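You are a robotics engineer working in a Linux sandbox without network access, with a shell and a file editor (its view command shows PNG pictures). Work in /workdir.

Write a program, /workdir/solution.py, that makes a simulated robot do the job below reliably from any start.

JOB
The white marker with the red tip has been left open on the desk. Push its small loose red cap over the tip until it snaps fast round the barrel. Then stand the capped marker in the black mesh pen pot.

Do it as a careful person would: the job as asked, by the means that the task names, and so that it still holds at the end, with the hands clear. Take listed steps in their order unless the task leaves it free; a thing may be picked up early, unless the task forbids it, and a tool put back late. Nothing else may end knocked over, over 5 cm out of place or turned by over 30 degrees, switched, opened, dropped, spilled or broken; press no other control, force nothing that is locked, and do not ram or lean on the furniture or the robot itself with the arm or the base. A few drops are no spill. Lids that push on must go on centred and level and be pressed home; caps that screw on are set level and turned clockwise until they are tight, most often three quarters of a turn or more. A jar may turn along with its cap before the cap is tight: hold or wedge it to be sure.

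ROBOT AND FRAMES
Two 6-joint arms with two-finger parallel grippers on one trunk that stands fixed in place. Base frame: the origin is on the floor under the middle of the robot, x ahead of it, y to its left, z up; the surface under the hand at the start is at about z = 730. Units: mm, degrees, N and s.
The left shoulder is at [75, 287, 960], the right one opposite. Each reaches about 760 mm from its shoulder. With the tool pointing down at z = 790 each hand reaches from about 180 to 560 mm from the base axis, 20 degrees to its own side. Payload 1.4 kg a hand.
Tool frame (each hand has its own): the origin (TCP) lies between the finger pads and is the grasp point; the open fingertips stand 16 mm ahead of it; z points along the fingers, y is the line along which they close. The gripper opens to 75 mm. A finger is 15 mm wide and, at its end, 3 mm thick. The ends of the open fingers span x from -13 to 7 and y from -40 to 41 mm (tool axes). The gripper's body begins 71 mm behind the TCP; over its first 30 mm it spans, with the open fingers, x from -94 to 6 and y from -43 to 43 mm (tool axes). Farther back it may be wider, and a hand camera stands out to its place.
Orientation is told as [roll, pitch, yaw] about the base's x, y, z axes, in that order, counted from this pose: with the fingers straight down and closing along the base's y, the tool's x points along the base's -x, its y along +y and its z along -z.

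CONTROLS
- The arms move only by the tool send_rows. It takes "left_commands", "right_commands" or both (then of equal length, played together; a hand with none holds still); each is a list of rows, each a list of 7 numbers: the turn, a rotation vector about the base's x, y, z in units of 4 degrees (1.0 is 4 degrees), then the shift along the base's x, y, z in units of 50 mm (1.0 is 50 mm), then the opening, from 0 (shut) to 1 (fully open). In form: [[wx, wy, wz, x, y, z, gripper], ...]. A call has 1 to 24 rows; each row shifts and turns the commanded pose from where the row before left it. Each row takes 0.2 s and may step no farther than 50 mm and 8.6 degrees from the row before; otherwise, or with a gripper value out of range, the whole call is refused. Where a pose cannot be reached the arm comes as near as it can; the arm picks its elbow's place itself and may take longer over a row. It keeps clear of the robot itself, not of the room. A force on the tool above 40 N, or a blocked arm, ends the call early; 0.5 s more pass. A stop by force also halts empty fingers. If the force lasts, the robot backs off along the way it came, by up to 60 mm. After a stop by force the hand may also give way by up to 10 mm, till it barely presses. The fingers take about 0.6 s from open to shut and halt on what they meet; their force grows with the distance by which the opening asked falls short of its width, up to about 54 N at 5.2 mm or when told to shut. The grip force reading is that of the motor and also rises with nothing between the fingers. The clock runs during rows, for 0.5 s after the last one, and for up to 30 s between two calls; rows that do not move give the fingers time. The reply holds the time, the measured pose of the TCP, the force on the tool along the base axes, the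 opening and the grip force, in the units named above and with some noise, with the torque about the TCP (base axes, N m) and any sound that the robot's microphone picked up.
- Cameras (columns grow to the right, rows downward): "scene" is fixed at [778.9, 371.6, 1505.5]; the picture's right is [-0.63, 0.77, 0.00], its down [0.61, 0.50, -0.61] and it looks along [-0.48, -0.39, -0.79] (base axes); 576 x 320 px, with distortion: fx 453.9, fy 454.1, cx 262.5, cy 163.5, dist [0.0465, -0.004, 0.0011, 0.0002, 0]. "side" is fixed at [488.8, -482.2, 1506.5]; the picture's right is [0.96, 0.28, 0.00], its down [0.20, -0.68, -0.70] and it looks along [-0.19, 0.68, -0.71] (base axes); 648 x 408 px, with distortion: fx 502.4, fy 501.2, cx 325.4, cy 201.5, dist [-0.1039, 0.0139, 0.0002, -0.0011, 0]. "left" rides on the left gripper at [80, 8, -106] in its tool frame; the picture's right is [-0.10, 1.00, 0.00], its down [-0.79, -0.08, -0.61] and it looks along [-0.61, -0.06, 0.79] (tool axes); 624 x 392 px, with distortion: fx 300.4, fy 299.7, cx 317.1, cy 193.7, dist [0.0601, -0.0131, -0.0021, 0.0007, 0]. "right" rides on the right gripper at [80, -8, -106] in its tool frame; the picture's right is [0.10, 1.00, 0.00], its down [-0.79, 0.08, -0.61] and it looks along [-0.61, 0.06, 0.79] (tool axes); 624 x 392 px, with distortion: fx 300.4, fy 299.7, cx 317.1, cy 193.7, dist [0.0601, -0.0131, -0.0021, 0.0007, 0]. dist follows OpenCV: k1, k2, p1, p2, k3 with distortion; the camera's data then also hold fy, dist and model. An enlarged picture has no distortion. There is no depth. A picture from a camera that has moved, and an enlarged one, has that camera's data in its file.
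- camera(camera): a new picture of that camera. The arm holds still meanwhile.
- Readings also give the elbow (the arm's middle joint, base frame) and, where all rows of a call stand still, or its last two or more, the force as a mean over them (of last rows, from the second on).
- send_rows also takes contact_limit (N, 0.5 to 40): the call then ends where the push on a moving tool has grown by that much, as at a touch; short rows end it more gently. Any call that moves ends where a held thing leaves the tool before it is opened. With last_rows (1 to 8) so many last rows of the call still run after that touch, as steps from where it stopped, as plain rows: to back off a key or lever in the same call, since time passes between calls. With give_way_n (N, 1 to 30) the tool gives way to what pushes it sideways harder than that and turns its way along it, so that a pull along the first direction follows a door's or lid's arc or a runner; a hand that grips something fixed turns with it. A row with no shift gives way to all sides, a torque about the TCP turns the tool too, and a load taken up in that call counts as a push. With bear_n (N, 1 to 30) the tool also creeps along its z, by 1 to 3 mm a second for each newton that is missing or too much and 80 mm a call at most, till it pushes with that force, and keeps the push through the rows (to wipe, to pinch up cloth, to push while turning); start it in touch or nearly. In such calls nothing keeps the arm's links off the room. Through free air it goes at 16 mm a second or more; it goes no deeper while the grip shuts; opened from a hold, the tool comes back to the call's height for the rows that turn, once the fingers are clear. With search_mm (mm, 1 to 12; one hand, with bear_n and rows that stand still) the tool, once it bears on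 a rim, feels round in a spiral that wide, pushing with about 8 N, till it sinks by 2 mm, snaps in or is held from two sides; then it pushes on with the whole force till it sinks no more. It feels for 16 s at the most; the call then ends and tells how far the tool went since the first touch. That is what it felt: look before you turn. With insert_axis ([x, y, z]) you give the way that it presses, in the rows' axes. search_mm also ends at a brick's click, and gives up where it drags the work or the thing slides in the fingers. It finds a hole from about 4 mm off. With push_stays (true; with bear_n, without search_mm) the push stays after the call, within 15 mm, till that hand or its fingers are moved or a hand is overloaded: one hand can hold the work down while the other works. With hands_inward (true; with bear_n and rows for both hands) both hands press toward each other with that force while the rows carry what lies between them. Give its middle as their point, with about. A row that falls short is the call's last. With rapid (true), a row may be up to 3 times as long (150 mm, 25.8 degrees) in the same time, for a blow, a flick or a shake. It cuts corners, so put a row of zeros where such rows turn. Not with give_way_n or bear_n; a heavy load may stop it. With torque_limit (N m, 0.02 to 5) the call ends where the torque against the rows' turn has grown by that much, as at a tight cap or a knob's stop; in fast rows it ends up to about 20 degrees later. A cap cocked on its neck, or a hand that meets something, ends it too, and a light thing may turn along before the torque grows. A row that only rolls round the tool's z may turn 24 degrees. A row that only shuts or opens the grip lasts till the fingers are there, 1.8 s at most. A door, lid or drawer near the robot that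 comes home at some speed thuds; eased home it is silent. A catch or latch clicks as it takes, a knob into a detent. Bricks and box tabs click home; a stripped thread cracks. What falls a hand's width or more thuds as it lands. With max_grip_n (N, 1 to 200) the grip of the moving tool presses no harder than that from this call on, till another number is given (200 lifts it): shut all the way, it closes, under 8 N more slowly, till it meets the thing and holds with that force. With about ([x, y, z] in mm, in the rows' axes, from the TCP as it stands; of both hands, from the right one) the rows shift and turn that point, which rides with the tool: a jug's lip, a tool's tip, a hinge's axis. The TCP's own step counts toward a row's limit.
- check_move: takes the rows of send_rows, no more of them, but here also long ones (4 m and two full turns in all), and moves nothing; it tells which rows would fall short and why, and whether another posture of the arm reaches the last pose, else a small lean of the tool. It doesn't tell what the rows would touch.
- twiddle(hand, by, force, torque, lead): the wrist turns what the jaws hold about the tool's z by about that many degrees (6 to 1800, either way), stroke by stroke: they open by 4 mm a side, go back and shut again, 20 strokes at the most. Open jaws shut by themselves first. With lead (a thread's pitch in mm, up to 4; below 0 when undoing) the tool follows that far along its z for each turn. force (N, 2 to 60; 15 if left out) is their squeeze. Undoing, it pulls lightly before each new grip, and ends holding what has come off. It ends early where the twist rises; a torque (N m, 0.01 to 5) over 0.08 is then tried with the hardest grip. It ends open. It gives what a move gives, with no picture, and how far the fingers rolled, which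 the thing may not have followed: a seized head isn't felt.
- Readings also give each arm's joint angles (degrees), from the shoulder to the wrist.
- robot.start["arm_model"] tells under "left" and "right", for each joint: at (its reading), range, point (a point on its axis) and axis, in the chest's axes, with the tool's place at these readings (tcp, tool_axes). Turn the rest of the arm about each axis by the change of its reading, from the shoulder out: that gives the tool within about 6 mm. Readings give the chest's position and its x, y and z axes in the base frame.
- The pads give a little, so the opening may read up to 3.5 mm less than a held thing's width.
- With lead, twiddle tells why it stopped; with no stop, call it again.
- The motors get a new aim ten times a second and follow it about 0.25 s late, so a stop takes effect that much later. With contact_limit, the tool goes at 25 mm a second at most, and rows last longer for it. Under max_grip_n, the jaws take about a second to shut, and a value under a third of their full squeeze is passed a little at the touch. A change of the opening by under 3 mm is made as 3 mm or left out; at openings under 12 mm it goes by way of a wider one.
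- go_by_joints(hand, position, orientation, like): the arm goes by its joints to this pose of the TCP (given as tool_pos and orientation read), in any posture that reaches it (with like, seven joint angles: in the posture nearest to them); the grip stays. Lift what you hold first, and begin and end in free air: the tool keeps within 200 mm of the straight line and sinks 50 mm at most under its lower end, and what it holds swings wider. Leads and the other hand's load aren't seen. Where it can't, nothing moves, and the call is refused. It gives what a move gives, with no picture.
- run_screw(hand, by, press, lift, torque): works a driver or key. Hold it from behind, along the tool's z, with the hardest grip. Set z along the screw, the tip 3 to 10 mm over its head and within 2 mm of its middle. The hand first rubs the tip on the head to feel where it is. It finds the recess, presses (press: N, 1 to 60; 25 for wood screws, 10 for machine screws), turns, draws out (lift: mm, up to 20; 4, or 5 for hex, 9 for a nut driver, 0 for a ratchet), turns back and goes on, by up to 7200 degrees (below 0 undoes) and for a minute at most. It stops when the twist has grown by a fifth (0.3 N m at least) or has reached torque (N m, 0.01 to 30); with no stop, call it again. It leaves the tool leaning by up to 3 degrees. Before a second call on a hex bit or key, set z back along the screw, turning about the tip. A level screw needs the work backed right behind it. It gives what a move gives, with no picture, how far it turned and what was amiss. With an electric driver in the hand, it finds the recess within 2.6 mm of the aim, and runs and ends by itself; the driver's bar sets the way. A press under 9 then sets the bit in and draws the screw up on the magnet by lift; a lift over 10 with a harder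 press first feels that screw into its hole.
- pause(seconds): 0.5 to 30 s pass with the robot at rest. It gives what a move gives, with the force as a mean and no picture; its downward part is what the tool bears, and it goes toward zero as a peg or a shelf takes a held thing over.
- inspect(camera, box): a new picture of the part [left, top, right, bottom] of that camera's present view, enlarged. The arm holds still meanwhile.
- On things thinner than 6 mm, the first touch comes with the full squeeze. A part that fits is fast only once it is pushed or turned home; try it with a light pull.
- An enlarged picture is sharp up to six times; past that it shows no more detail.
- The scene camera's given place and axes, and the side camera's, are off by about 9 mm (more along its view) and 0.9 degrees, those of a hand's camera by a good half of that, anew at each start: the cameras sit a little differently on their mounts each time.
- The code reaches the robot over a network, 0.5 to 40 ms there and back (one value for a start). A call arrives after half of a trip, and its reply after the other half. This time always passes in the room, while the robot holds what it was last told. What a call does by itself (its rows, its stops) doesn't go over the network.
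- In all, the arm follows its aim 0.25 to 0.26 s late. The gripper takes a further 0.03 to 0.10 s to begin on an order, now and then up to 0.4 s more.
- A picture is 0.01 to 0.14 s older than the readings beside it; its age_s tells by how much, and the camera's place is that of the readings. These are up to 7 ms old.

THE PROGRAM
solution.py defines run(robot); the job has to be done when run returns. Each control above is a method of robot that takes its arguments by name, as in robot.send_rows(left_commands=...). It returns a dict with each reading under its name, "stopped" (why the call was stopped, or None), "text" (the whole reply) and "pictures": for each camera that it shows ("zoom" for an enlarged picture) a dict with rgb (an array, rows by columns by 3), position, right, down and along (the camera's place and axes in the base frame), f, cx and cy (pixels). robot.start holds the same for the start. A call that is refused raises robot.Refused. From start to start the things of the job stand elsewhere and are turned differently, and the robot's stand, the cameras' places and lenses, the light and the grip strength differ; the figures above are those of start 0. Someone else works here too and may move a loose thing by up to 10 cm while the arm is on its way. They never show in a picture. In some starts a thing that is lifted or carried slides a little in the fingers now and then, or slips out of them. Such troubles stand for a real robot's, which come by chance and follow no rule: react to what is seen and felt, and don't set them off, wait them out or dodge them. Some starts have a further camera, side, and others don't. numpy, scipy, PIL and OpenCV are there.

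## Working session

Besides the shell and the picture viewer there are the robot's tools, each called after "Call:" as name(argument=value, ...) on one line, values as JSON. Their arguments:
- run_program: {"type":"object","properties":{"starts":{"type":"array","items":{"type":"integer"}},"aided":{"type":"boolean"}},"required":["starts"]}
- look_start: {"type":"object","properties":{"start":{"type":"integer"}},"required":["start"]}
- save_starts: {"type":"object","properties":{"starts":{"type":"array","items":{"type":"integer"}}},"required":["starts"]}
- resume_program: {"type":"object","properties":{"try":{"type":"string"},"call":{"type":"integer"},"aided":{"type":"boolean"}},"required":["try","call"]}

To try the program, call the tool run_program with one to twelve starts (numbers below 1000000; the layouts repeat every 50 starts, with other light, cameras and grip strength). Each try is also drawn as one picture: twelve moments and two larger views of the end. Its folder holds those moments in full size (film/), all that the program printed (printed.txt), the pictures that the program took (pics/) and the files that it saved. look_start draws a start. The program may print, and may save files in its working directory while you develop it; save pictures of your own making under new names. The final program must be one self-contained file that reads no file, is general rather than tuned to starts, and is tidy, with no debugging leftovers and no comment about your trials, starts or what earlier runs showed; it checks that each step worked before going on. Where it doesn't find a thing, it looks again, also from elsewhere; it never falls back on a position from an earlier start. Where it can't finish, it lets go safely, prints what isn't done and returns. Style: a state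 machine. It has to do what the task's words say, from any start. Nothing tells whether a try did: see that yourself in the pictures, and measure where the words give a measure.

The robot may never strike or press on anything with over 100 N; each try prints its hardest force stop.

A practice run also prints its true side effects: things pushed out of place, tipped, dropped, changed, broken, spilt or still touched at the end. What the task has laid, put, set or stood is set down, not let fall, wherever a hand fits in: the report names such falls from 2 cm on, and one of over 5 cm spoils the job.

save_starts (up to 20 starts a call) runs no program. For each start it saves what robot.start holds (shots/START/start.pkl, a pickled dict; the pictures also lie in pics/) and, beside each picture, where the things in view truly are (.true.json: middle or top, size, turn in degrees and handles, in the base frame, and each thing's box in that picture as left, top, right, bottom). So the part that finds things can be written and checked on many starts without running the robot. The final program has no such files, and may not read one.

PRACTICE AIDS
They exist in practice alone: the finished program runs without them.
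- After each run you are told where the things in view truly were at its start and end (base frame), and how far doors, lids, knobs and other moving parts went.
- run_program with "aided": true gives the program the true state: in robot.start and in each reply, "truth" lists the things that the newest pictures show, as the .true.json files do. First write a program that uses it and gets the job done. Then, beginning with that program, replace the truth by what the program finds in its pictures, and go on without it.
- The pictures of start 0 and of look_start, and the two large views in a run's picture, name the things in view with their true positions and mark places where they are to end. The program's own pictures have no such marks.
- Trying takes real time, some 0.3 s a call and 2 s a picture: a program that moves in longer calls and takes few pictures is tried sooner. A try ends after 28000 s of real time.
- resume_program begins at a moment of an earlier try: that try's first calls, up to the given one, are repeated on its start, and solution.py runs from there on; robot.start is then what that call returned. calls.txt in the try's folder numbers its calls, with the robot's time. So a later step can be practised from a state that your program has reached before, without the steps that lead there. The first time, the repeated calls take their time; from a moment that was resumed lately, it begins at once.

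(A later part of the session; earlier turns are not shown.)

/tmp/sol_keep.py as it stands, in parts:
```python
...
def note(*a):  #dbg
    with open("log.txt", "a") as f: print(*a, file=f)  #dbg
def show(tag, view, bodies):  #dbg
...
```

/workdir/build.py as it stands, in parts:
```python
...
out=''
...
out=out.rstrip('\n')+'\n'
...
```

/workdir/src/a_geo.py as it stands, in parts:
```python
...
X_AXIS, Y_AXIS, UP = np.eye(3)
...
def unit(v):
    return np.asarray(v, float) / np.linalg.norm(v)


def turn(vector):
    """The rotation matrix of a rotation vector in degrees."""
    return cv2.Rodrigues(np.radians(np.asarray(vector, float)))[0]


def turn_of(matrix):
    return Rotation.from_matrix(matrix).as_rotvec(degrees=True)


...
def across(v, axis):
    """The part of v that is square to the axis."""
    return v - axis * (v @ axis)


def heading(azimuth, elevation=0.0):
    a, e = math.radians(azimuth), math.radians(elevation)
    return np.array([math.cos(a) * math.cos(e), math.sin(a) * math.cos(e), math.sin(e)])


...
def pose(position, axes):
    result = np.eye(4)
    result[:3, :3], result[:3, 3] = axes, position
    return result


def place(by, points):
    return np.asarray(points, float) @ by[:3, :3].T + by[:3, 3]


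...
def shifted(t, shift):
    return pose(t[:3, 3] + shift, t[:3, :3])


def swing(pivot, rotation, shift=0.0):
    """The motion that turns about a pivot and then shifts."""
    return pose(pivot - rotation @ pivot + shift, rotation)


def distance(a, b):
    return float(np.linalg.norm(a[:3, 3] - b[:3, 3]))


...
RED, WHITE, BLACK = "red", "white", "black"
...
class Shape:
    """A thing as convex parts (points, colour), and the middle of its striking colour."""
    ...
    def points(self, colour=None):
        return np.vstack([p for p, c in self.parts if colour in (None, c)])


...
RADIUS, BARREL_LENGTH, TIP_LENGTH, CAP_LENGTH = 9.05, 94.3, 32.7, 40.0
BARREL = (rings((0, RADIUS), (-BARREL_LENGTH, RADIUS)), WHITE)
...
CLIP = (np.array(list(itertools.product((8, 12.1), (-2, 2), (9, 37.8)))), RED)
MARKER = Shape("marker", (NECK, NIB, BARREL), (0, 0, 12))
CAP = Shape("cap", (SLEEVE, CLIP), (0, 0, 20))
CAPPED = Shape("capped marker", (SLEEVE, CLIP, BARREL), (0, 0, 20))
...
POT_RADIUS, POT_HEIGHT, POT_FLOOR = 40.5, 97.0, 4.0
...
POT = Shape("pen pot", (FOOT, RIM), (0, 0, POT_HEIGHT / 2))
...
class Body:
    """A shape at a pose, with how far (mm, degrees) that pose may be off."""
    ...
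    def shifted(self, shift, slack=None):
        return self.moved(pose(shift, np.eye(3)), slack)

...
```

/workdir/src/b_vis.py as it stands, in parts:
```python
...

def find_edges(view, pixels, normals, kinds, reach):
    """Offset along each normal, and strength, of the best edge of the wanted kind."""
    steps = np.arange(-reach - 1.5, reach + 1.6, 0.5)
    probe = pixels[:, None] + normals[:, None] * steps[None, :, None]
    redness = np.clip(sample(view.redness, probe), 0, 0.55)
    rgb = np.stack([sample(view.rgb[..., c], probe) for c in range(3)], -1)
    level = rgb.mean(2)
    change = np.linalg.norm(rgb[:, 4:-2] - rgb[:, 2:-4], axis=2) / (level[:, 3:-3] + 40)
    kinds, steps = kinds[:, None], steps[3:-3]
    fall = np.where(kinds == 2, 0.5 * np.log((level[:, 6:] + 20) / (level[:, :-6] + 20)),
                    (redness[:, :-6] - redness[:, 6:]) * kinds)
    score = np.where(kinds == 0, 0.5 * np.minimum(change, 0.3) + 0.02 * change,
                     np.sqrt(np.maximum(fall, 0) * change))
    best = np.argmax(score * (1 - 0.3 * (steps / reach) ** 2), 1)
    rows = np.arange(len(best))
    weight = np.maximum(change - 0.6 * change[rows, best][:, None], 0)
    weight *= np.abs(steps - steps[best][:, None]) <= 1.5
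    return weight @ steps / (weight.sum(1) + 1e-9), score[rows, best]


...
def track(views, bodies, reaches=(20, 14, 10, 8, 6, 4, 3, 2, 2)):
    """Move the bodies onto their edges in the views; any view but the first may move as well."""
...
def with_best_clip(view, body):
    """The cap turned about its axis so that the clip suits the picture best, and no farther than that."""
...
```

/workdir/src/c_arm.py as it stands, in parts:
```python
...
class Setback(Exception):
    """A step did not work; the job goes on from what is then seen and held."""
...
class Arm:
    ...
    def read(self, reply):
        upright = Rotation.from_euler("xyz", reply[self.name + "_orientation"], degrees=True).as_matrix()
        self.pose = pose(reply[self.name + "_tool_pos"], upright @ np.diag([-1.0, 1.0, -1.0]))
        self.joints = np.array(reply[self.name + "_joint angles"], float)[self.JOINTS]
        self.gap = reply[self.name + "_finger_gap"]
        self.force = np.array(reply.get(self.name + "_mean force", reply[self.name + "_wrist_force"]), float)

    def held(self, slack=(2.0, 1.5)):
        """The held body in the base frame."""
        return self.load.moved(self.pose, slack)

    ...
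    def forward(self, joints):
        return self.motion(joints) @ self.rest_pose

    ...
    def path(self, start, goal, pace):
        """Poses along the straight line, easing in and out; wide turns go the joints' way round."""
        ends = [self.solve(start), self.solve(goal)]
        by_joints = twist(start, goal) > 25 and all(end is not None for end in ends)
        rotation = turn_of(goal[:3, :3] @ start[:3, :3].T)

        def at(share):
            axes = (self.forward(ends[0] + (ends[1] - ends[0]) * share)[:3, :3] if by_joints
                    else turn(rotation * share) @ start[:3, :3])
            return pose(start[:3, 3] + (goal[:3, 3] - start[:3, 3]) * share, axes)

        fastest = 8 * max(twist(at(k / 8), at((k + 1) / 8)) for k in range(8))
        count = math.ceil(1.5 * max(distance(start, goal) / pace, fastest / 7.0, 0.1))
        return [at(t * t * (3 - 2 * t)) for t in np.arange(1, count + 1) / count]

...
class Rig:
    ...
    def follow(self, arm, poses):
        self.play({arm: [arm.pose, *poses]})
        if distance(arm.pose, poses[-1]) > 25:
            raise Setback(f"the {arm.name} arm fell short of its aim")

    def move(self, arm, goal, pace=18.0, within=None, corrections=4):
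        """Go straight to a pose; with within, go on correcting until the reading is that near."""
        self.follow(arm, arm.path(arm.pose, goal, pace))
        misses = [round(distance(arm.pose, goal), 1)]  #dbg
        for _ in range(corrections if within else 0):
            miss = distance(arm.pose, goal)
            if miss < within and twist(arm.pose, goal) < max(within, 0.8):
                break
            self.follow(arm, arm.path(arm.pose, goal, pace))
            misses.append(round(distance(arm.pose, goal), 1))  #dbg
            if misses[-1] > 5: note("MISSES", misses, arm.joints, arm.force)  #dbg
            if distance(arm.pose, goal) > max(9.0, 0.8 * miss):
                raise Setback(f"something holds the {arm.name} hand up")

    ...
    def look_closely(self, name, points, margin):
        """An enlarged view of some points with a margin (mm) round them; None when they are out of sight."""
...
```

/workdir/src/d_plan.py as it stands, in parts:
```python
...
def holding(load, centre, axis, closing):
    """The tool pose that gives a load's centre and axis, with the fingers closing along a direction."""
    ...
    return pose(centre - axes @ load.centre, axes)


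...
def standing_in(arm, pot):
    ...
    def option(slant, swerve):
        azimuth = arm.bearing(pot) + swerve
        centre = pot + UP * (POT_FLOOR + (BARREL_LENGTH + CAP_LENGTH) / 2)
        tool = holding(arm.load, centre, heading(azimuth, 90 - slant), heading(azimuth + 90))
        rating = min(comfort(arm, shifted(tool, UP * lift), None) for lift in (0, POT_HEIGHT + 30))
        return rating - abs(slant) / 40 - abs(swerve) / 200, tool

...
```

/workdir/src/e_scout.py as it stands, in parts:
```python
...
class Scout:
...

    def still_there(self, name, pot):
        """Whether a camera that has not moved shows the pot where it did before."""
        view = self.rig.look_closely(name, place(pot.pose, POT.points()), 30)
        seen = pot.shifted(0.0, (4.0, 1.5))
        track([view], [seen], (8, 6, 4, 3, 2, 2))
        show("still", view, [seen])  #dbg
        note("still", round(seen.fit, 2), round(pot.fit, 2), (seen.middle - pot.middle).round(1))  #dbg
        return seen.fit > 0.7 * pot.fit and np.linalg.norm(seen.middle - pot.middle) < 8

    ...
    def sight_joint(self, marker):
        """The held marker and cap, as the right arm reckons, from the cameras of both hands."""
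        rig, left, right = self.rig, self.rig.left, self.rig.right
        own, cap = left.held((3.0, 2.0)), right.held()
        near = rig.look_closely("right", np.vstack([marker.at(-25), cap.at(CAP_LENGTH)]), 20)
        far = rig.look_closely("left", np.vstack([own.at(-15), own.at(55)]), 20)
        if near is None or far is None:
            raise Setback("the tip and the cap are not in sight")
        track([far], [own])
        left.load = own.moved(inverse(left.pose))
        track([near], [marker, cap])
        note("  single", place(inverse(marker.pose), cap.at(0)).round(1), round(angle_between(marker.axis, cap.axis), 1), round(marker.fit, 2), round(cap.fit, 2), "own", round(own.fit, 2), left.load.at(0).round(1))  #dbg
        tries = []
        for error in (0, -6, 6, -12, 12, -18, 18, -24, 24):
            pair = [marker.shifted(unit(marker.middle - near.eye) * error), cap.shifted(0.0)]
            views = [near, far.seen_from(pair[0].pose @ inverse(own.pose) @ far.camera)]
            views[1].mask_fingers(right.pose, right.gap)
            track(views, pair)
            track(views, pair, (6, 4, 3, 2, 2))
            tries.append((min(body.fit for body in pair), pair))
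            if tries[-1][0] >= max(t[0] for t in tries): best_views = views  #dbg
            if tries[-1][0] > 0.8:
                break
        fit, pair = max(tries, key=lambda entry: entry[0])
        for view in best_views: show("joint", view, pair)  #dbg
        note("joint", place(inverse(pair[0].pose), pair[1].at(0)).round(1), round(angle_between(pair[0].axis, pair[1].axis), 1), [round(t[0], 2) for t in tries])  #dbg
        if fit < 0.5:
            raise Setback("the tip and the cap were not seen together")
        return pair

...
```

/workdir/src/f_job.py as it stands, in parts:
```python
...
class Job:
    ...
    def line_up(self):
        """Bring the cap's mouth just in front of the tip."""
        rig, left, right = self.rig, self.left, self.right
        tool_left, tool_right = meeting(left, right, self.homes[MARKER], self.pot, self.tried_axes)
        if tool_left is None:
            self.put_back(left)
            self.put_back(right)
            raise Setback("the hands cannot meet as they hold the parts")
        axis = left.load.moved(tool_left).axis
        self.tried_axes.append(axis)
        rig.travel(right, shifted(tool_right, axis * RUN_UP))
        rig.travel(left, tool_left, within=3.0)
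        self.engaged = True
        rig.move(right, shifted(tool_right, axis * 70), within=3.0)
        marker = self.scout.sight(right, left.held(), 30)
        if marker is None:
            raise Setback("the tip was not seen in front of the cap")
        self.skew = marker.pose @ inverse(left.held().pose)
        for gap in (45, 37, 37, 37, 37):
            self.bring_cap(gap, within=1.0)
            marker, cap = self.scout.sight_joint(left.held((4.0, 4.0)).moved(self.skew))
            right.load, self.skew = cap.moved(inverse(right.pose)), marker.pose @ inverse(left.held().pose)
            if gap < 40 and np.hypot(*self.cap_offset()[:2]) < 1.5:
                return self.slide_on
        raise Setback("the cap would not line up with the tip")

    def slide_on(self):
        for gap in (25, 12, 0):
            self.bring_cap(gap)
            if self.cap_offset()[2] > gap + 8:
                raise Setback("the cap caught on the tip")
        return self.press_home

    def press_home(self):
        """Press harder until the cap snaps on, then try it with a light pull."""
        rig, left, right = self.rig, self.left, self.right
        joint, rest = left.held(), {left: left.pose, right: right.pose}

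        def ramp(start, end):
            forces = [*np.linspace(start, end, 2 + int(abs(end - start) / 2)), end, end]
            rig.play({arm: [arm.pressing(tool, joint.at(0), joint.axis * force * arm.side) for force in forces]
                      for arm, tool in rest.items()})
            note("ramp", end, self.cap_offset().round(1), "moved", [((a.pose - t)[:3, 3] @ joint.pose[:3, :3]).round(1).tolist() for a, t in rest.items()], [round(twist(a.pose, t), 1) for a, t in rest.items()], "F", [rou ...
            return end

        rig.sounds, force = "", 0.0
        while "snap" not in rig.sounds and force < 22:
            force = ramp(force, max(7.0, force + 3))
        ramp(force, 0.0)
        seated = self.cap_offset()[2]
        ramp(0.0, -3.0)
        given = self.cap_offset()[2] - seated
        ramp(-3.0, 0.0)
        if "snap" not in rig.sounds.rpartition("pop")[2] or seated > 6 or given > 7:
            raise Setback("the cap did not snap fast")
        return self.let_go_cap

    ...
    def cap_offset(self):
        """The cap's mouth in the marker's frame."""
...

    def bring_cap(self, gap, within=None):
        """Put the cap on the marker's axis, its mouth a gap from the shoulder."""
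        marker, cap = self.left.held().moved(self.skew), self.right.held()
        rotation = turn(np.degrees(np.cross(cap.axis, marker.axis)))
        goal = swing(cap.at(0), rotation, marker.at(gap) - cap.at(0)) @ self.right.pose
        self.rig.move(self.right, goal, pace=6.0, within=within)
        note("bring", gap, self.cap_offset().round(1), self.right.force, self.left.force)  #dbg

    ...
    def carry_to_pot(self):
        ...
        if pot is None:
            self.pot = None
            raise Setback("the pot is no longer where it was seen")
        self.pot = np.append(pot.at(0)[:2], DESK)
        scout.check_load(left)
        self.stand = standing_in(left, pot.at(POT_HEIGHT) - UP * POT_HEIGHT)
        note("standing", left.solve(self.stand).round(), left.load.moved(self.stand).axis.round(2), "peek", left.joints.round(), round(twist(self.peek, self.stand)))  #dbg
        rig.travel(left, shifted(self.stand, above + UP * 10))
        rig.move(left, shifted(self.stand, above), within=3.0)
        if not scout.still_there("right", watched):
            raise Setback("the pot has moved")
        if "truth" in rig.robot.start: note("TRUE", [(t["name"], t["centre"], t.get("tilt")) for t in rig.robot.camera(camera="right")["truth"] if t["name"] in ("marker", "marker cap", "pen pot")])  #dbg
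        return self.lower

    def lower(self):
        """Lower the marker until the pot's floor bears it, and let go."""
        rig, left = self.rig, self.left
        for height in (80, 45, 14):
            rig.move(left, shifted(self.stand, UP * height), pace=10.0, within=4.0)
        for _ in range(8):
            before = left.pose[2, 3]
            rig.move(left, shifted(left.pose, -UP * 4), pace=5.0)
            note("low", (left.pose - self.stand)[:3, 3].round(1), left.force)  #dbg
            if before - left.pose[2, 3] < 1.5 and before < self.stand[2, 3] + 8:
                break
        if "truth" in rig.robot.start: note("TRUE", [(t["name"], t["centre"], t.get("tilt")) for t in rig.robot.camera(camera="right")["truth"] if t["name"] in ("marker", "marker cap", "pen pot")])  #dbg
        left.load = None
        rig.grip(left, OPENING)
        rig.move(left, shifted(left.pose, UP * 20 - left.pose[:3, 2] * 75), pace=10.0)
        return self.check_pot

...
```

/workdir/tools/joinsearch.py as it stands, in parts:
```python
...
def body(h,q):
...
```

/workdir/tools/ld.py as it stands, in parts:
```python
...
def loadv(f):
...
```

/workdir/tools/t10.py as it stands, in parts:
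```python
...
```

```bash
cd /workdir; python3 tools/t10.py $(ls runs/018_start6/v*joint.pkl | sed -n '3,4p') $(ls runs/018_start12/v*joint.pkl | sed -n '2p') $(ls runs/018_start10/v*joint.pkl | sed -n '4p'); python3 -c "
import cv2; i=cv2.imread('/workdir/viz/m.png'); print(i.shape); cv2.imwrite('/workdir/viz/m.png',cv2.resize(i,None,fx=.75,fy=.75,interpolation=cv2.INTER_AREA))"
```

```text
(948, 1945, 3)
```

View /workdir/viz/m.png

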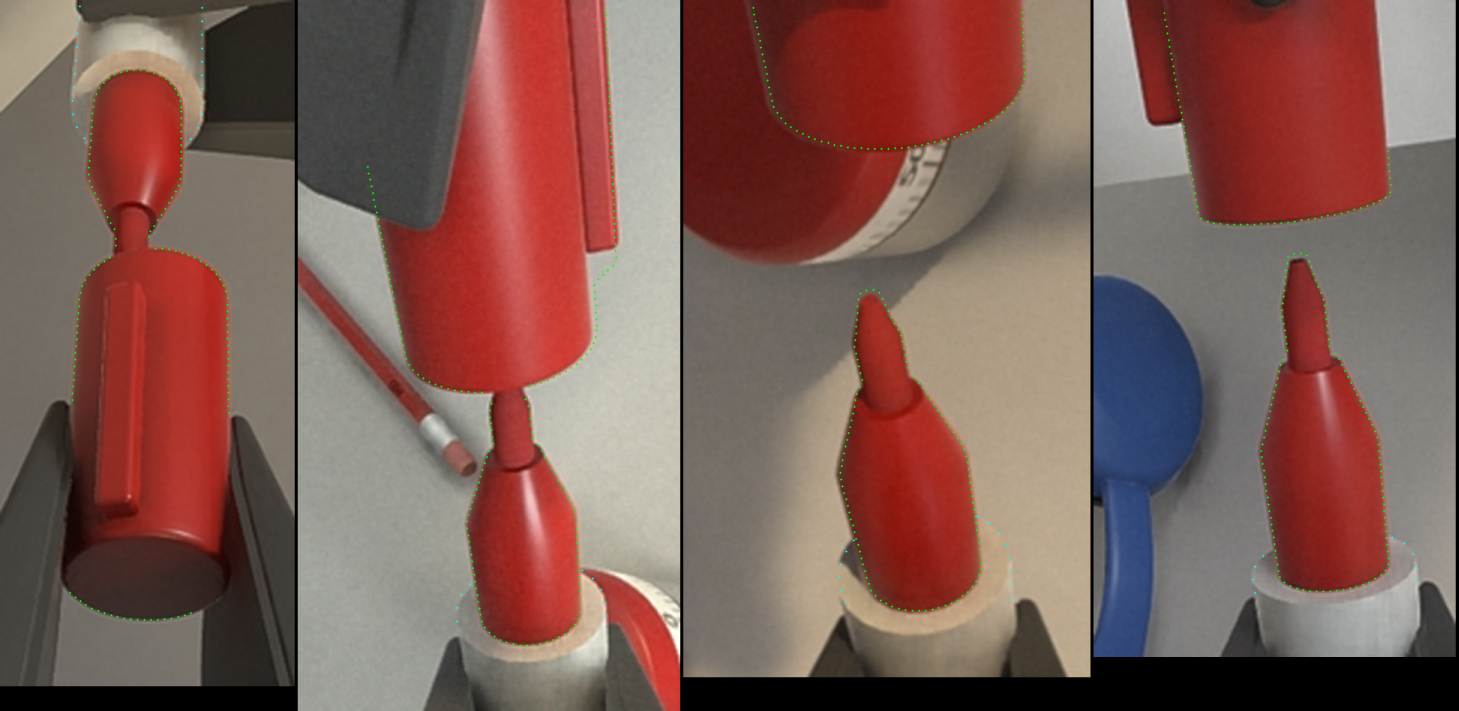

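```bash
cd /workdir; cat > tools/t15.py <<'E'
exec(open('/workdir/tools/ld.py').read())
fs=sorted(glob.glob('/workdir/runs/01[678]*/v*_sight.pkl'))
data=[(f,)+loadv(f) for f in fs[::2]]
data=[d for d in data if d[2] and d[2][0].shape is not MARKER and d[2][0].fit>0.7 and abs(unit(across(d[1].eye-d[2][0].middle,d[2][0].axis))@d[2][0].pose[:3,0])<0.6]
print(len(data))
for z0,z1,r,w in ((9,37.8,12.1,2),(10,37.8,12.1,2),(11,37.8,12.1,2),(10,38.5,12.1,2),(10,37,12.1,2),(10,37.8,11.8,2),(10,37.8,12.4,2),(10,37.8,12.1,2.5)):
    C=(np.array(list(itertools.product((8, r), (-w, w), (z0, z1)))), RED); R=[]
    for f,v,bs in data:
        b=bs[0]; S=Shape('',tuple(C if p is CLIP else p for p in b.shape.parts),(0,0,20)); b=Body(S,b.pose,(5.,3.)); track([v],[b],(4,3,2,2)); R.append(b.fit)
    print(z0,z1,r,w,np.mean(R).round(3))
E
python3 tools/t15.py; python3 - <<'E'
import os; os.chdir('/workdir')
open('tools/ed.py','w').write('''
def sub(p,a,b,new):
    s=open(p).read(); i=s.index(a); j=s.index(b,i) if b else len(s); open(p,'w').write(s[:i]+new+s[j:])
def rep(p,a,new):
    s=open(p).read(); assert a in s,(p,a); open(p,'w').write(s.replace(a,new))
G,V,A,P,S,J=['/workdir/src/'+n for n in 'a_geo.py b_vis.py c_arm.py d_plan.py e_scout.py f_job.py'.split()]
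''')
exec(open('tools/ed.py').read())
rep(G,'''def distance(a, b):''','''def between(a, b, share):
    """The pose a share of the way from a to b."""
    return swing(a[:3, 3], turn(turn_of(b[:3, :3] @ a[:3, :3].T) * share), (b - a)[:3, 3] * share) @ a


def distance(a, b):''')
sub(A,"        rotation = turn_of(goal","        fastest =",'''
        def at(share):
            tool = between(start, goal, share)
            if by_joints:
                tool[:3, :3] = self.forward(ends[0] + (ends[1] - ends[0]) * share)[:3, :3]
            return tool

''')
rep(A,"        for _ in range(corrections if within else 0):","        for gain in (1.0, 0.7, 0.6, 0.6)[:corrections if within else 0]:")
rep(A,'''                break
            self.follow(arm, arm.path(arm.pose, goal, pace))''','''                break
            self.follow(arm, arm.path(arm.pose, between(arm.pose, goal, gain), pace))''')
rep(S,'''            track(views, pair)
            track(views, pair, (6''','''            track(views, pair)
            pair[1] = with_best_clip(views[1], pair[1])
            track(views, pair, (6''')
sub(S,"    def still_there","    def find",'''    def sight_over_pot(self, pot, marker):
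        """How far to the side of its reckoned place the right camera shows the end of the hanging marker.

        The camera must not have moved since it saw the pot.  Gives no offset if the barrel does not stand out.
        """
        view = self.rig.look_closely("right", np.vstack([place(pot.pose, POT.points()), marker.at(0)]), 20)
        seen = pot.shifted(0.0, (4.0, 1.5))
        track([view], [seen], (8, 6, 4, 3, 2, 2))
        note("still", round(seen.fit, 2), round(pot.fit, 2), (seen.middle - pot.middle).round(1))  #dbg
        if seen.fit < 0.7 * pot.fit or np.linalg.norm(seen.middle - pot.middle) > 8:
            raise Setback("the pot has moved")
        ray, end = unit(marker.centre - view.eye), marker.at(-BARREL_LENGTH)
        side = unit(np.cross(UP, ray))
        barrels = [Body(BARE, swing(end, turn(ray * tilt), side * shift) @ marker.pose, (8.0, 4.0))
                   for shift in range(-32, 33, 4) for tilt in (-6, -2, 2, 6)]
        for barrel in barrels:
            track([view], [barrel], (4, 4, 3, 2))
        barrel = max(barrels, key=lambda body: body.barrel_fit)
        show("over", view, [seen, barrel])  #dbg
        note("over", round(barrel.barrel_fit, 2), (side * (side @ (barrel.at(-BARREL_LENGTH) - end))).round(1), "rival", round(max(b.barrel_fit for b in barrels if abs(side @ (b.at(-60) - barrel.at(-60))) > 5), 2))  #dbg
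        return side * (side @ (barrel.at(-BARREL_LENGTH) - end)) * (barrel.barrel_fit > 0.6)

''')
rep(G,'''CAP = Shape(''','''BARE = Shape("barrel", (BARREL,), (0, 0, -BARREL_LENGTH / 2))
CAP = Shape(''')
sub(J,'''        rig.move(left, shifted(self.stand, above), within=3.0)''',"    def lower",'''        skew = watched.at(POT_HEIGHT) - pot.at(POT_HEIGHT)
        for _ in range(4):
            rig.move(left, shifted(self.stand, above), pace=10.0, within=2.5)
            offset = scout.sight_over_pot(watched, left.held().shifted(skew))
            if "truth" in rig.robot.start: note("TRUE", [(t["name"], t["centre"], t.get("tilt")) for t in rig.robot.camera(camera="right")["truth"] if t["name"] in ("marker", "marker cap", "pen pot")])  #dbg
            self.stand, skew = shifted(self.stand, -offset), skew + offset
            if np.linalg.norm(offset) < 8:
                return self.lower
        raise Setback("the marker would not line up with the pot")

''')
sub(J,"    def slide_on","    def press_home",'''    def slide_on(self):
        for gap, corrections in ((31, 3), (25, 2), (18, 1), (10, 0), (0, 0)):
            self.bring_cap(gap, corrections)
            if self.cap_offset()[2] > gap + 8:
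                raise Setback("the cap caught on the tip")
        return self.press_home

''')
rep(J,"def bring_cap(self, gap, within=None):","def bring_cap(self, gap, corrections=4):")
rep(J,"pace=6.0, within=within)","pace=6.0, within=1.2, corrections=corrections)")
rep(J,"self.bring_cap(gap, within=1.0)","self.bring_cap(gap)")
rep(P,"centre = pot + UP * (POT_FLOOR + (BARREL_LENGTH + CAP_LENGTH) / 2)\n        tool = holding(arm.load, centre, heading(azimuth, 90 - slant), heading(azimuth + 90))",
"axis = heading(azimuth, 90 - slant)\n        centre = pot + UP * (POT_FLOOR + 35) + axis * ((BARREL_LENGTH + CAP_LENGTH) / 2 - 35)\n        tool = holding(arm.load, centre, axis, heading(azimuth + 90))")
E
python3 build.py
```

```text
16
9 37.8 12.1 2 0.943
10 37.8 12.1 2 0.933
11 37.8 12.1 2 0.922
10 38.5 12.1 2 0.915
10 37 12.1 2 0.904
10 37.8 11.8 2 0.911
10 37.8 12.4 2 0.899
10 37.8 12.1 2.5 0.93
1522 lines
```

Call:
run_program(starts=[10,13,14,15,16,17,18,19], aided=true)

```text
start 10: the program ran to its end; ended at 264 s after 202 calls; force stops 0; side effects: work marker is still touched; work marker does not stay where it was left; picture: runs/021_start10/film.png
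truly, at the start (base frame, mm): marker middle [366.0, -21.0, 739.0], turned -90.0 degrees; pen pot middle [458.0, 180.0, 779.0], turned -88.0 degrees; ink pad lid middle [360.0, 240.0, 742.0], turned to -0.0 degrees (shut 0.0, open 170.0); ink pad middle [364.0, 240.0, 735.0], turned -90.0 degrees; marker cap middle [450.0, -182.0, 750.0], turned -90.0 degrees; dial middle [550.0, -120.0, 778.0], turned to 0.0 degrees (shut 0.0, open 355.0); headphones middle [400.0, -420.0, 767.0], turned -70.0 degrees; kitchen timer middle [550.0, -120.0, 747.0], turned -90.0 degrees; pencil middle [580.0, -300.0, 734.0], turned -80.0 degrees; desk bell middle [340.0, 460.0, 761.0], turned -90.0 degrees; eraser middle [560.0, -380.0, 736.0], turned -65.0 degrees
truly, at the end (base frame, mm): marker middle [360.0, -24.0, 763.0], turned -114.0 degrees; pen pot middle [458.0, 180.0, 779.0], turned -88.0 degrees; marker cap middle [450.0, -182.0, 750.0], turned -91.0 degrees; dial middle [550.0, -120.0, 778.0], turned to 0.0 degrees (shut 0.0, open 355.0); kitchen timer middle [550.0, -120.0, 747.0], turned -90.0 degrees; pencil middle [580.0, -300.0, 734.0], turned -80.0 degrees; eraser middle [560.0, -380.0, 736.0], turned -65.0 degrees; headphones middle [400.0, -420.0, 767.0], turned -70.0 degrees; ink pad lid middle [360.0, 240.0, 742.0], turned to -0.0 degrees (shut 0.0, open 170.0); ink pad middle [364.0, 240.0, 735.0], turned -90.0 degrees; hole punch lever middle [780.0, -241.0, 788.0], turned to -0.0 degrees (shut 0.0, open 16.0); calculator middle [670.0, -450.0, 740.0], turned -98.0 degrees; stapler arm middle [761.0, -60.0, 771.0], turned to -0.0 degrees (shut 0.0, open 9.0); hole punch middle [790.0, -240.0, 749.0], turned -85.0 degrees; stapler middle [760.0, -60.0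, 746.0], turned -10.0 degrees; loan card middle [500.0, -600.0, 730.0], turned -90.0 degrees
truly, parts that move: ink pad lid turns from 0 (shut) to 170 (open) degrees: -0 at the start, -0 to -0 on the way, -0 at the end; dial turns from 0 (shut) to 355 (open) degrees: 0 at the start, 0 to 0 on the way, 0 at the end; hole punch lever turns from 0 (shut) to 16 (open) degrees: -0 at the start, -0 to -0 on the way, -0 at the end; stapler arm turns from 0 (shut) to 9 (open) degrees: -0 at the start, -0 to -0 on the way, -0 at the end
A hand could not be cleared: the left arm fell short of its aim
Not done: the cap is not on the marker, and the marker does not stand in the pot (the tip was not seen in front of the cap).

start 13: the program ran to its end; ended at 164 s after 138 calls; force stops 0; side effects: none; picture: runs/021_start13/film.png
truly, at the start (base frame, mm): marker middle [316.0, -21.0, 739.0], turned -90.0 degrees; pen pot middle [640.0, 47.0, 779.0], turned 34.0 degrees; marker cap middle [400.0, -182.0, 750.0], turned -90.0 degrees; dial middle [500.0, -120.0, 778.0], turned to 0.0 degrees (shut 0.0, open 355.0); ink pad lid middle [310.0, 240.0, 742.0], turned to -0.0 degrees (shut 0.0, open 170.0); kitchen timer middle [500.0, -120.0, 747.0], turned -90.0 degrees; ink pad middle [314.0, 240.0, 735.0], turned -90.0 degrees; headphones middle [350.0, -420.0, 767.0], turned -70.0 degrees; pencil middle [530.0, -300.0, 734.0], turned -80.0 degrees; eraser middle [510.0, -380.0, 736.0], turned -65.0 degrees
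truly, at the end (base frame, mm): marker middle [636.0, 44.0, 797.0], turned 64.0 degrees; pen pot middle [640.0, 47.0, 779.0], turned 34.0 degrees; marker cap middle [637.0, 43.0, 849.0], turned -75.0 degrees; dial middle [500.0, -120.0, 778.0], turned to 0.0 degrees (shut 0.0, open 355.0); kitchen timer middle [500.0, -120.0, 747.0], turned -90.0 degrees; stapler arm middle [711.0, -60.0, 771.0], turned to -0.0 degrees (shut 0.0, open 9.0); ink pad lid middle [310.0, 240.0, 742.0], turned to -0.0 degrees (shut 0.0, open 170.0); ink pad middle [314.0, 240.0, 735.0], turned -90.0 degrees; stapler middle [710.0, -60.0, 746.0], turned -10.0 degrees; rubber stamp middle [700.0, 180.0, 769.0], turned 0.0 degrees; pencil middle [530.0, -300.0, 734.0], turned -80.0 degrees; hole punch lever middle [730.0, -241.0, 788.0], turned to -0.0 degrees (shut 0.0, open 16.0); headphones middle [350.0, -420.0, 767.0], turned -70.0 degrees; hole punch middle [740.0, -240.0, 749.0], turned -85.0 degrees; eraser middle [510.0, -380.0, 736.0], turned -65.0 degrees
truly, parts that move: dial turns from 0 (shut) to 355 (open) degrees: 0 at the start, 0 to 0 on the way, 0 at the end; ink pad lid turns from 0 (shut) to 170 (open) degrees: -0 at the start, -0 to -0 on the way, -0 at the end; hole punch lever turns from 0 (shut) to 16 (open) degrees: -0 at the start, -0 to -0 on the way, -0 at the end; stapler arm turns from 0 (shut) to 9 (open) degrees: -0 at the start, -0 to -0 on the way, -0 at the end
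Done: the capped marker stands in the pot.

start 14: the program ran to its end; ended at 274 s after 244 calls; force stops 0; side effects: none; picture: runs/021_start14/film.png
truly, at the start (base frame, mm): marker middle [366.0, -21.0, 739.0], turned -90.0 degrees; pen pot middle [465.0, 176.0, 779.0], turned 29.0 degrees; ink pad lid middle [360.0, 240.0, 742.0], turned to -0.0 degrees (shut 0.0, open 170.0); ink pad middle [364.0, 240.0, 735.0], turned -90.0 degrees; marker cap middle [450.0, -182.0, 750.0], turned -90.0 degrees; dial middle [550.0, -120.0, 778.0], turned to 0.0 degrees (shut 0.0, open 355.0); headphones middle [400.0, -420.0, 767.0], turned -70.0 degrees; kitchen timer middle [550.0, -120.0, 747.0], turned -90.0 degrees; desk bell middle [340.0, 460.0, 761.0], turned -90.0 degrees; pencil middle [580.0, -300.0, 734.0], turned -80.0 degrees; eraser middle [560.0, -380.0, 736.0], turned -65.0 degrees
truly, at the end (base frame, mm): marker middle [481.0, 178.0, 797.0], turned 115.0 degrees; pen pot middle [465.0, 176.0, 779.0], turned 29.0 degrees; marker cap middle [498.0, 181.0, 845.0], turned -16.0 degrees; ink pad lid middle [360.0, 240.0, 742.0], turned to -0.0 degrees (shut 0.0, open 170.0); ink pad middle [364.0, 240.0, 735.0], turned -90.0 degrees; dial middle [550.0, -120.0, 778.0], turned to 0.0 degrees (shut 0.0, open 355.0); kitchen timer middle [550.0, -120.0, 747.0], turned -90.0 degrees; desk bell middle [340.0, 460.0, 761.0], turned -90.0 degrees; rubber stamp middle [750.0, 180.0, 769.0], turned 0.0 degrees
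truly, parts that move: ink pad lid turns from 0 (shut) to 170 (open) degrees: -0 at the start, -0 to -0 on the way, -0 at the end; dial turns from 0 (shut) to 355 (open) degrees: 0 at the start, 0 to 0 on the way, 0 at the end; hole punch lever turns from 0 (shut) to 16 (open) degrees: -0 at the start, -0 to -0 on the way, -0 at the end; stapler arm turns from 0 (shut) to 9 (open) degrees: -0 at the start, -0 to -0 on the way, -0 at the end
Done: the capped marker stands in the pot.

start 15: the program ran to its end; ended at 169 s after 133 calls; force stops 0; side effects: none; picture: runs/021_start15/film.png
truly, at the start (base frame, mm): marker middle [367.0, 29.0, 739.0], turned -90.0 degrees; pen pot middle [594.0, 191.0, 779.0], turned -137.0 degrees; ink pad lid middle [360.0, 290.0, 742.0], turned to -0.0 degrees (shut 0.0, open 170.0); ink pad middle [364.0, 290.0, 735.0], turned -90.0 degrees; marker cap middle [450.0, -132.0, 750.0], turned -90.0 degrees; dial middle [550.0, -70.0, 778.0], turned to 0.0 degrees (shut 0.0, open 355.0); headphones middle [400.0, -370.0, 767.0], turned -70.0 degrees; kitchen timer middle [550.0, -70.0, 747.0], turned -90.0 degrees; desk bell middle [340.0, 510.0, 761.0], turned -90.0 degrees
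truly, at the end (base frame, mm): marker middle [608.0, 176.0, 798.0], turned 73.0 degrees; pen pot middle [594.0, 191.0, 779.0], turned -137.0 degrees; marker cap middle [620.0, 172.0, 847.0], turned -64.0 degrees; ink pad lid middle [360.0, 290.0, 742.0], turned to -0.0 degrees (shut 0.0, open 170.0); ink pad middle [364.0, 290.0, 735.0], turned -90.0 degrees; dial middle [550.0, -70.0, 778.0], turned to 0.0 degrees (shut 0.0, open 355.0); kitchen timer middle [550.0, -70.0, 747.0], turned -90.0 degrees; rubber stamp middle [750.0, 230.0, 769.0], turned 0.0 degrees; stapler arm middle [761.0, -10.0, 771.0], turned to -0.0 degrees (shut 0.0, open 9.0); headphones middle [400.0, -370.0, 767.0], turned -70.0 degrees; stapler middle [760.0, -10.0, 746.0], turned -10.0 degrees; pencil middle [580.0, -250.0, 734.0], turned -80.0 degrees; desk bell middle [340.0, 510.0, 761.0], turned -90.0 degrees
truly, parts that move: ink pad lid turns from 0 (shut) to 170 (open) degrees: -0 at the start, -0 to -0 on the way, -0 at the end; dial turns from 0 (shut) to 355 (open) degrees: 0 at the start, 0 to 0 on the way, 0 at the end; hole punch lever turns from 0 (shut) to 16 (open) degrees: -0 at the start, -0 to -0 on the way, -0 at the end; stapler arm turns from 0 (shut) to 9 (open) degrees: -0 at the start, -0 to -0 on the way, -0 at the end
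Done: the capped marker stands in the pot.

start 16: the program ran to its end; ended at 187 s after 159 calls; force stops 0; side effects: none; picture: runs/021_start16/film.png
truly, at the start (base frame, mm): marker middle [316.0, 29.0, 739.0], turned -90.0 degrees; pen pot middle [562.0, 169.0, 779.0], turned -101.0 degrees; marker cap middle [400.0, -132.0, 750.0], turned -90.0 degrees; ink pad lid middle [310.0, 290.0, 742.0], turned to -0.0 degrees (shut 0.0, open 170.0); ink pad middle [314.0, 290.0, 735.0], turned -90.0 degrees; dial middle [500.0, -70.0, 778.0], turned to 0.0 degrees (shut 0.0, open 355.0); kitchen timer middle [500.0, -70.0, 747.0], turned -90.0 degrees; headphones middle [350.0, -370.0, 767.0], turned -70.0 degrees; pencil middle [530.0, -250.0, 734.0], turned -80.0 degrees
truly, at the end (base frame, mm): marker middle [565.0, 168.0, 797.0], turned 78.0 degrees; pen pot middle [562.0, 169.0, 779.0], turned -101.0 degrees; dial middle [500.0, -70.0, 778.0], turned to 0.0 degrees (shut 0.0, open 355.0); marker cap middle [565.0, 167.0, 849.0], turned -58.0 degrees; kitchen timer middle [500.0, -70.0, 747.0], turned -90.0 degrees; ink pad lid middle [310.0, 290.0, 742.0], turned to -0.0 degrees (shut 0.0, open 170.0); ink pad middle [314.0, 290.0, 735.0], turned -90.0 degrees; pencil middle [530.0, -250.0, 734.0], turned -80.0 degrees; stapler arm middle [711.0, -10.0, 771.0], turned to -0.0 degrees (shut 0.0, open 9.0); eraser middle [510.0, -330.0, 736.0], turned -65.0 degrees; hole punch lever middle [730.0, -191.0, 788.0], turned to -0.0 degrees (shut 0.0, open 16.0); stapler middle [710.0, -10.0, 746.0], turned -10.0 degrees; headphones middle [350.0, -370.0, 767.0], turned -70.0 degrees; rubber stamp middle [700.0, 230.0, 769.0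], turned 0.0 degrees; hole punch middle [740.0, -190.0, 749.0], turned -85.0 degrees
truly, parts that move: ink pad lid turns from 0 (shut) to 170 (open) degrees: -0 at the start, -0 to -0 on the way, -0 at the end; dial turns from 0 (shut) to 355 (open) degrees: 0 at the start, 0 to 0 on the way, 0 at the end; hole punch lever turns from 0 (shut) to 16 (open) degrees: -0 at the start, -0 to -0 on the way, -0 at the end; stapler arm turns from 0 (shut) to 9 (open) degrees: -0 at the start, -0 to -0 on the way, -0 at the end
Done: the capped marker stands in the pot.

start 17: the program ran to its end; ended at 168 s after 131 calls; force stops 0; side effects: none; picture: runs/021_start17/film.png
truly, at the start (base frame, mm): marker middle [366.0, 29.0, 739.0], turned -90.0 degrees; pen pot middle [467.0, 107.0, 779.0], turned 17.0 degrees; marker cap middle [450.0, -132.0, 750.0], turned -90.0 degrees; ink pad lid middle [360.0, 290.0, 742.0], turned to -0.0 degrees (shut 0.0, open 170.0); ink pad middle [364.0, 290.0, 735.0], turned -90.0 degrees; dial middle [550.0, -70.0, 778.0], turned to 0.0 degrees (shut 0.0, open 355.0); kitchen timer middle [550.0, -70.0, 747.0], turned -90.0 degrees; headphones middle [400.0, -370.0, 767.0], turned -70.0 degrees
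truly, at the end (base frame, mm): marker middle [470.0, 104.0, 797.0], turned 49.0 degrees; pen pot middle [467.0, 107.0, 779.0], turned 17.0 degrees; marker cap middle [471.0, 103.0, 849.0], turned -71.0 degrees; dial middle [550.0, -70.0, 778.0], turned to 0.0 degrees (shut 0.0, open 355.0); ink pad lid middle [360.0, 290.0, 742.0], turned to -0.0 degrees (shut 0.0, open 170.0); kitchen timer middle [550.0, -70.0, 747.0], turned -90.0 degrees; headphones middle [400.0, -370.0, 767.0], turned -70.0 degrees; ink pad middle [364.0, 290.0, 735.0], turned -90.0 degrees; pencil middle [580.0, -250.0, 734.0], turned -80.0 degrees; eraser middle [560.0, -330.0, 736.0], turned -65.0 degrees; hole punch lever middle [780.0, -191.0, 788.0], turned to -0.0 degrees (shut 0.0, open 16.0); calculator middle [670.0, -400.0, 740.0], turned -98.0 degrees
truly, parts that move: ink pad lid turns from 0 (shut) to 170 (open) degrees: -0 at the start, -0 to -0 on the way, -0 at the end; dial turns from 0 (shut) to 355 (open) degrees: 0 at the start, 0 to 0 on the way, 0 at the end; hole punch lever turns from 0 (shut) to 16 (open) degrees: -0 at the start, -0 to -0 on the way, -0 at the end; stapler arm turns from 0 (shut) to 9 (open) degrees: -0 at the start, -0 to -0 on the way, -0 at the end
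Done: the capped marker stands in the pot.

start 18: the program ran to its end; ended at 181 s after 159 calls; force stops 0; side effects: none; picture: runs/021_start18/film.png
truly, at the start (base frame, mm): marker middle [367.0, 29.0, 739.0], turned -90.0 degrees; pen pot middle [622.0, 42.0, 779.0], turned -167.0 degrees; marker cap middle [450.0, -132.0, 750.0], turned -90.0 degrees; ink pad lid middle [360.0, 290.0, 742.0], turned to -0.0 degrees (shut 0.0, open 170.0); ink pad middle [364.0, 290.0, 735.0], turned -90.0 degrees; dial middle [550.0, -70.0, 778.0], turned to 0.0 degrees (shut 0.0, open 355.0); headphones middle [400.0, -370.0, 767.0], turned -70.0 degrees; kitchen timer middle [550.0, -70.0, 747.0], turned -90.0 degrees; pencil middle [580.0, -250.0, 734.0], turned -80.0 degrees; eraser middle [560.0, -330.0, 736.0], turned -65.0 degrees
truly, at the end (base frame, mm): marker middle [635.0, 32.0, 797.0], turned 74.0 degrees; pen pot middle [622.0, 42.0, 779.0], turned -167.0 degrees; dial middle [550.0, -70.0, 778.0], turned to 0.0 degrees (shut 0.0, open 355.0); kitchen timer middle [550.0, -70.0, 747.0], turned -90.0 degrees; marker cap middle [651.0, 25.0, 845.0], turned -69.0 degrees; pencil middle [580.0, -250.0, 734.0], turned -80.0 degrees; eraser middle [560.0, -330.0, 736.0], turned -65.0 degrees; hole punch lever middle [780.0, -191.0, 788.0], turned to -0.0 degrees (shut 0.0, open 16.0); headphones middle [400.0, -370.0, 767.0], turned -70.0 degrees; stapler arm middle [761.0, -10.0, 771.0], turned to -0.0 degrees (shut 0.0, open 9.0); ink pad lid middle [360.0, 290.0, 742.0], turned to -0.0 degrees (shut 0.0, open 170.0); ink pad middle [364.0, 290.0, 735.0], turned -90.0 degrees; hole punch middle [790.0, -190.0, 749.0],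 turned -85.0 degrees; stapler middle [760.0, -10.0, 746.0], turned -10.0 degrees; calculator middle [670.0, -400.0, 740.0], turned -98.0 degrees; rubber stamp middle [750.0, 230.0, 769.0], turned 0.0 degrees
truly, parts that move: ink pad lid turns from 0 (shut) to 170 (open) degrees: -0 at the start, -0 to -0 on the way, -0 at the end; dial turns from 0 (shut) to 355 (open) degrees: 0 at the start, 0 to 0 on the way, 0 at the end; hole punch lever turns from 0 (shut) to 16 (open) degrees: -0 at the start, -0 to -0 on the way, -0 at the end; stapler arm turns from 0 (shut) to 9 (open) degrees: -0 at the start, -0 to -0 on the way, -0 at the end
Done: the capped marker stands in the pot.

start 19: the program ran to its end; ended at 176 s after 158 calls; force stops 0; side effects: none; picture: runs/021_start19/film.png
truly, at the start (base frame, mm): marker middle [316.0, 79.0, 739.0], turned -90.0 degrees; pen pot middle [516.0, 284.0, 779.0], turned 91.0 degrees; headphones middle [350.0, -320.0, 767.0], turned -70.0 degrees; eraser middle [510.0, -280.0, 736.0], turned -65.0 degrees; pencil middle [530.0, -200.0, 734.0], turned -80.0 degrees; loan card middle [450.0, -500.0, 730.0], turned -90.0 degrees; marker cap middle [400.0, -82.0, 750.0], turned -90.0 degrees; loan card middle [300.0, -500.0, 730.0], turned -90.0 degrees; calculator middle [620.0, -350.0, 740.0], turned -98.0 degrees; ink pad lid middle [310.0, 340.0, 742.0], turned to -0.0 degrees (shut 0.0, open 170.0); ink pad middle [314.0, 340.0, 735.0], turned -90.0 degrees; dial middle [500.0, -20.0, 778.0], turned to 0.0 degrees (shut 0.0, open 355.0); kitchen timer middle [500.0, -20.0, 747.0], turned -90.0 degrees; hole punch lever middle [730.0, -141.0, 788.0], turned to -0.0 degrees (shut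 0.0, open 16.0); desk lamp middle [671.0, -520.0, 958.0], turned -115.0 degrees; desk bell middle [290.0, 560.0, 761.0], turned -90.0 degrees
truly, at the end (base frame, mm): marker middle [519.0, 290.0, 797.0], turned -107.0 degrees; pen pot middle [516.0, 284.0, 779.0], turned 91.0 degrees; marker cap middle [520.0, 291.0, 849.0], turned 5.0 degrees; ink pad lid middle [310.0, 340.0, 742.0], turned to -0.0 degrees (shut 0.0, open 170.0); ink pad middle [314.0, 340.0, 735.0], turned -90.0 degrees; dial middle [500.0, -20.0, 778.0], turned to 0.0 degrees (shut 0.0, open 355.0); kitchen timer middle [500.0, -20.0, 747.0], turned -90.0 degrees; rubber stamp middle [700.0, 280.0, 769.0], turned 0.0 degrees; stapler arm middle [711.0, 40.0, 771.0], turned to -0.0 degrees (shut 0.0, open 9.0); desk bell middle [290.0, 560.0, 761.0], turned -90.0 degrees; stapler middle [710.0, 40.0, 746.0], turned -10.0 degrees; pencil middle [530.0, -200.0, 734.0], turned -80.0 degrees; headphones middle [350.0, -320.0, 767.0], turned -70.0 degrees
truly, parts that move: ink pad lid turns from 0 (shut) to 170 (open) degrees: -0 at the start, -0 to -0 on the way, -0 at the end; dial turns from 0 (shut) to 355 (open) degrees: 0 at the start, 0 to 0 on the way, 0 at the end; hole punch lever turns from 0 (shut) to 16 (open) degrees: -0 at the start, -0 to -0 on the way, -0 at the end; stapler arm turns from 0 (shut) to 9 (open) degrees: -0 at the start, -0 to -0 on the way, -0 at the end
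Done: the capped marker stands in the pot.
```

```bash
cd /workdir && python3 tools/rep.py 8; grep -h "^over" runs/021*/log.txt | cut -c1-60 | paste - -
```

```text
021_start10 | Not done: the cap is not on the marker, and the marker does not stand in the pot (the tip was not seen in front of the cap). | sight [0.19, 0.2] joint [] snap pot 0.72  
     line_up SETBACK the tip was not seen in front of the cap
     line_up MISSES [17.2, 4.9, 9.4] [27.9 64.1 55.1 48.  31.  70.2] [ 3.9 -1.4 -1. ]
     line_up SETBACK something holds the left hand up
     line_up SETBACK the tip was not seen in front of the cap
     line_up SETBACK the tip was not seen in front of the cap
     line_up MISSES [4.7, 6.7] [27.9 62.2 55.2 48.6 30.6 70.1] [ 1.  -1.8 -1.1]
     line_up MISSES [4.7, 6.7, 6.3] [28.  62.3 55.2 48.4 30.6 70.1] [ 3.5 -0.6  0.5]
     line_up SETBACK the tip was not seen in front of the cap
     recover MISSES [11.9, 6.7] [28.  62.5 53.3 51.5 30.6 70.1] [ 4.2 -2.4 -3. ]
     line_up SETBACK the tip was not seen in front of the cap
     line_up MISSES [12.0, 8.6] [27.9 62.1 55.  48.3 30.7 70.2] [-0.8  0.2  1.8]
     line_up SETBACK the tip was not seen in front of the cap
     line_up SETBACK the tip was not seen in front of the cap
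     recover MISSES [11.2, 5.4] [27.8 62.7 52.5 52.6 30.6 69.7] [ 4.1 -2.2 -1.7]
     line_up MISSES [10.4, 7.2] [27.9 62.2 55.3 47.7 30.6 70.6] [-5.4  0.6  1. ]
     line_up SETBACK the tip was not seen in front of the cap
     line_up SETBACK the tip was not seen in front of the cap
     line_up SETBACK the tip was not seen in front of the cap
     line_up MISSES [9.5, 6.6] [28.  62.6 54.5 49.2 30.7 69.9] [-10.3   2.9   0.8]
     line_up SETBACK the tip was not seen in front of the cap
     line_up SETBACK the tip was not seen in front of the cap
     line_up MISSES [11.6, 9.5] [27.9 62.1 54.8 48.7 30.7 70. ] [-5.9  1.7  1.6]
     line_up SETBACK something holds the left hand up
     line_up MISSES [8.6, 8.2] [28.  62.3 54.8 48.6 30.7 70. ] [ 5.8 -2.5  0.6]
     line_up SETBACK the tip was not seen in front of the cap
021_start13 | Done | sight [0.71, 0.84] joint [0.81, 0.89] snap 13.0 pot 0.89 0.86 0.88 0.8 [[-9, 5, 132], [-5, -3, 129], [-3, -5, 19]] left 0.96 [  1.  -3. 117.] 6
021_start14 | Done | sight [0.28, 0.36] joint [0.88, 0.84, 0.87, 0.88, 0.88, 0.92, 0.94, 0.93, 0.95, 0.95] snap 10.0 pot 0.9 0.91 0.73 0.81 [[3, 1, 131], [5, -1, 19]] left 0.89 [ 36.   7. 112.] 15
     take_cap MISSES [5.5, 5.2] [ 14.   40.9  99.8  33.1  68.1 -75.6] [ 0.1 -0.2  1.4]
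     line_up SETBACK the tip was not seen in front of the cap
     recover MISSES [8.7, 5.9] [31.4 53.5 56.5 59.5 53.9 89.3] [ 6.8 -3.1 -0.2]
     line_up SETBACK the cap would not line up with the tip
     line_up SETBACK the tip was not seen in front of the cap
     line_up SETBACK the tip was not seen in front of the cap
     line_up SETBACK the tip was not seen in front of the cap
     line_up SETBACK the tip was not seen in front of the cap
     recover MISSES [9.1, 6.0] [31.4 53.1 57.1 59.3 54.  88.9] [ 0.3 -1.2 -1.6]
     line_up SETBACK the tip was not seen in front of the cap
     line_up MISSES [8.5, 5.6] [31.3 53.  59.3 55.5 54.1 88.8] [ 2.4 -1.1  1.2]
021_start15 | Done | sight [0.71, 0.93] joint [0.95, 0.89] snap 10.0 pot 0.79 0.89 0.87 0.81 [[14, -15, 129], [13, -15, 19]] left 0.93 [ 26. -18. 117.] 7
021_start16 | Done | sight [0.82, 0.91] joint [0.9, 0.9] snap 13.0 pot 0.86 0.91 0.88 0.81 [[-3, 2, 136], [1, 0, 19]] left 0.98 [  9.  -0. 115.] 4
     turn_round STOP stopped in row 24 (left hand): the held thing left the tool; the commanded pose is now the measured one
     turn_round TEXT ['heard: thud']
     turn_round SETBACK the capped marker slipped out of the fingers
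021_start17 | Done | sight [0.82, 0.9] joint [0.87, 0.88] snap 13.0 pot 0.86 0.9 0.88 0.83 [[-4, -4, 128], [2, -5, 19]] left 0.87 [ 11.  -3. 114.] 7
021_start18 | Done | sight [0.68, 0.88] joint [0.88, 0.89, 0.89] snap 10.0 pot 0.78 0.9 0.83 0.8 [[3, -10, 133], [0, -7, 19]] left 0.98 [ 22. -15. 119.] 12
     take_capped STOP stopped in row 9 (left hand): the held thing left the tool; the commanded pose is now the measured one
     take_capped SETBACK the capped marker slipped out of the fingers
     take_capped MISSES [6.2, 5.4] [29.4 49.4 84.5 46.6 89.8 63.3] [ 2.9 -1.5 -0.2]
     take_capped MISSES [6.2, 5.4, 5.6] [29.4 49.4 84.5 47.  89.8 63.3] [-2.   0.8  0.1]
021_start19 | Done | sight [0.0, 0.72] joint [0.9, 0.85, 0.89, 0.87] snap 10.0 pot 0.84 0.82 0.88 0.8 [[-15, 17, 138], [-1, 7, 137], [-2, 8, 19]] left 0.88 [  6.   8. 117.] 5
     take_marker SETBACK the marker is no longer where it was seen
over 0.69 [-5.7  9.5  0. ] rival 0.47	over 0.63 [-0.3  0.5  0. ] rival 0.47
over 0.87 [-0.1  0.1  0. ] rival 0.5	over 0.53 [ 23.  -25.9  -0. ] rival 0.53
over 0.73 [ 0.9 -0.6 -0. ] rival 0.52	over 0.5 [-3.3  0.8  0. ] rival 0.47
over 0.8 [ 3.3 -1.8 -0. ] rival 0.54	over 0.8 [-15.6  12.7   0. ] rival 0.41
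over 0.86 [-0.9  0.7  0. ] rival 0.54	
```

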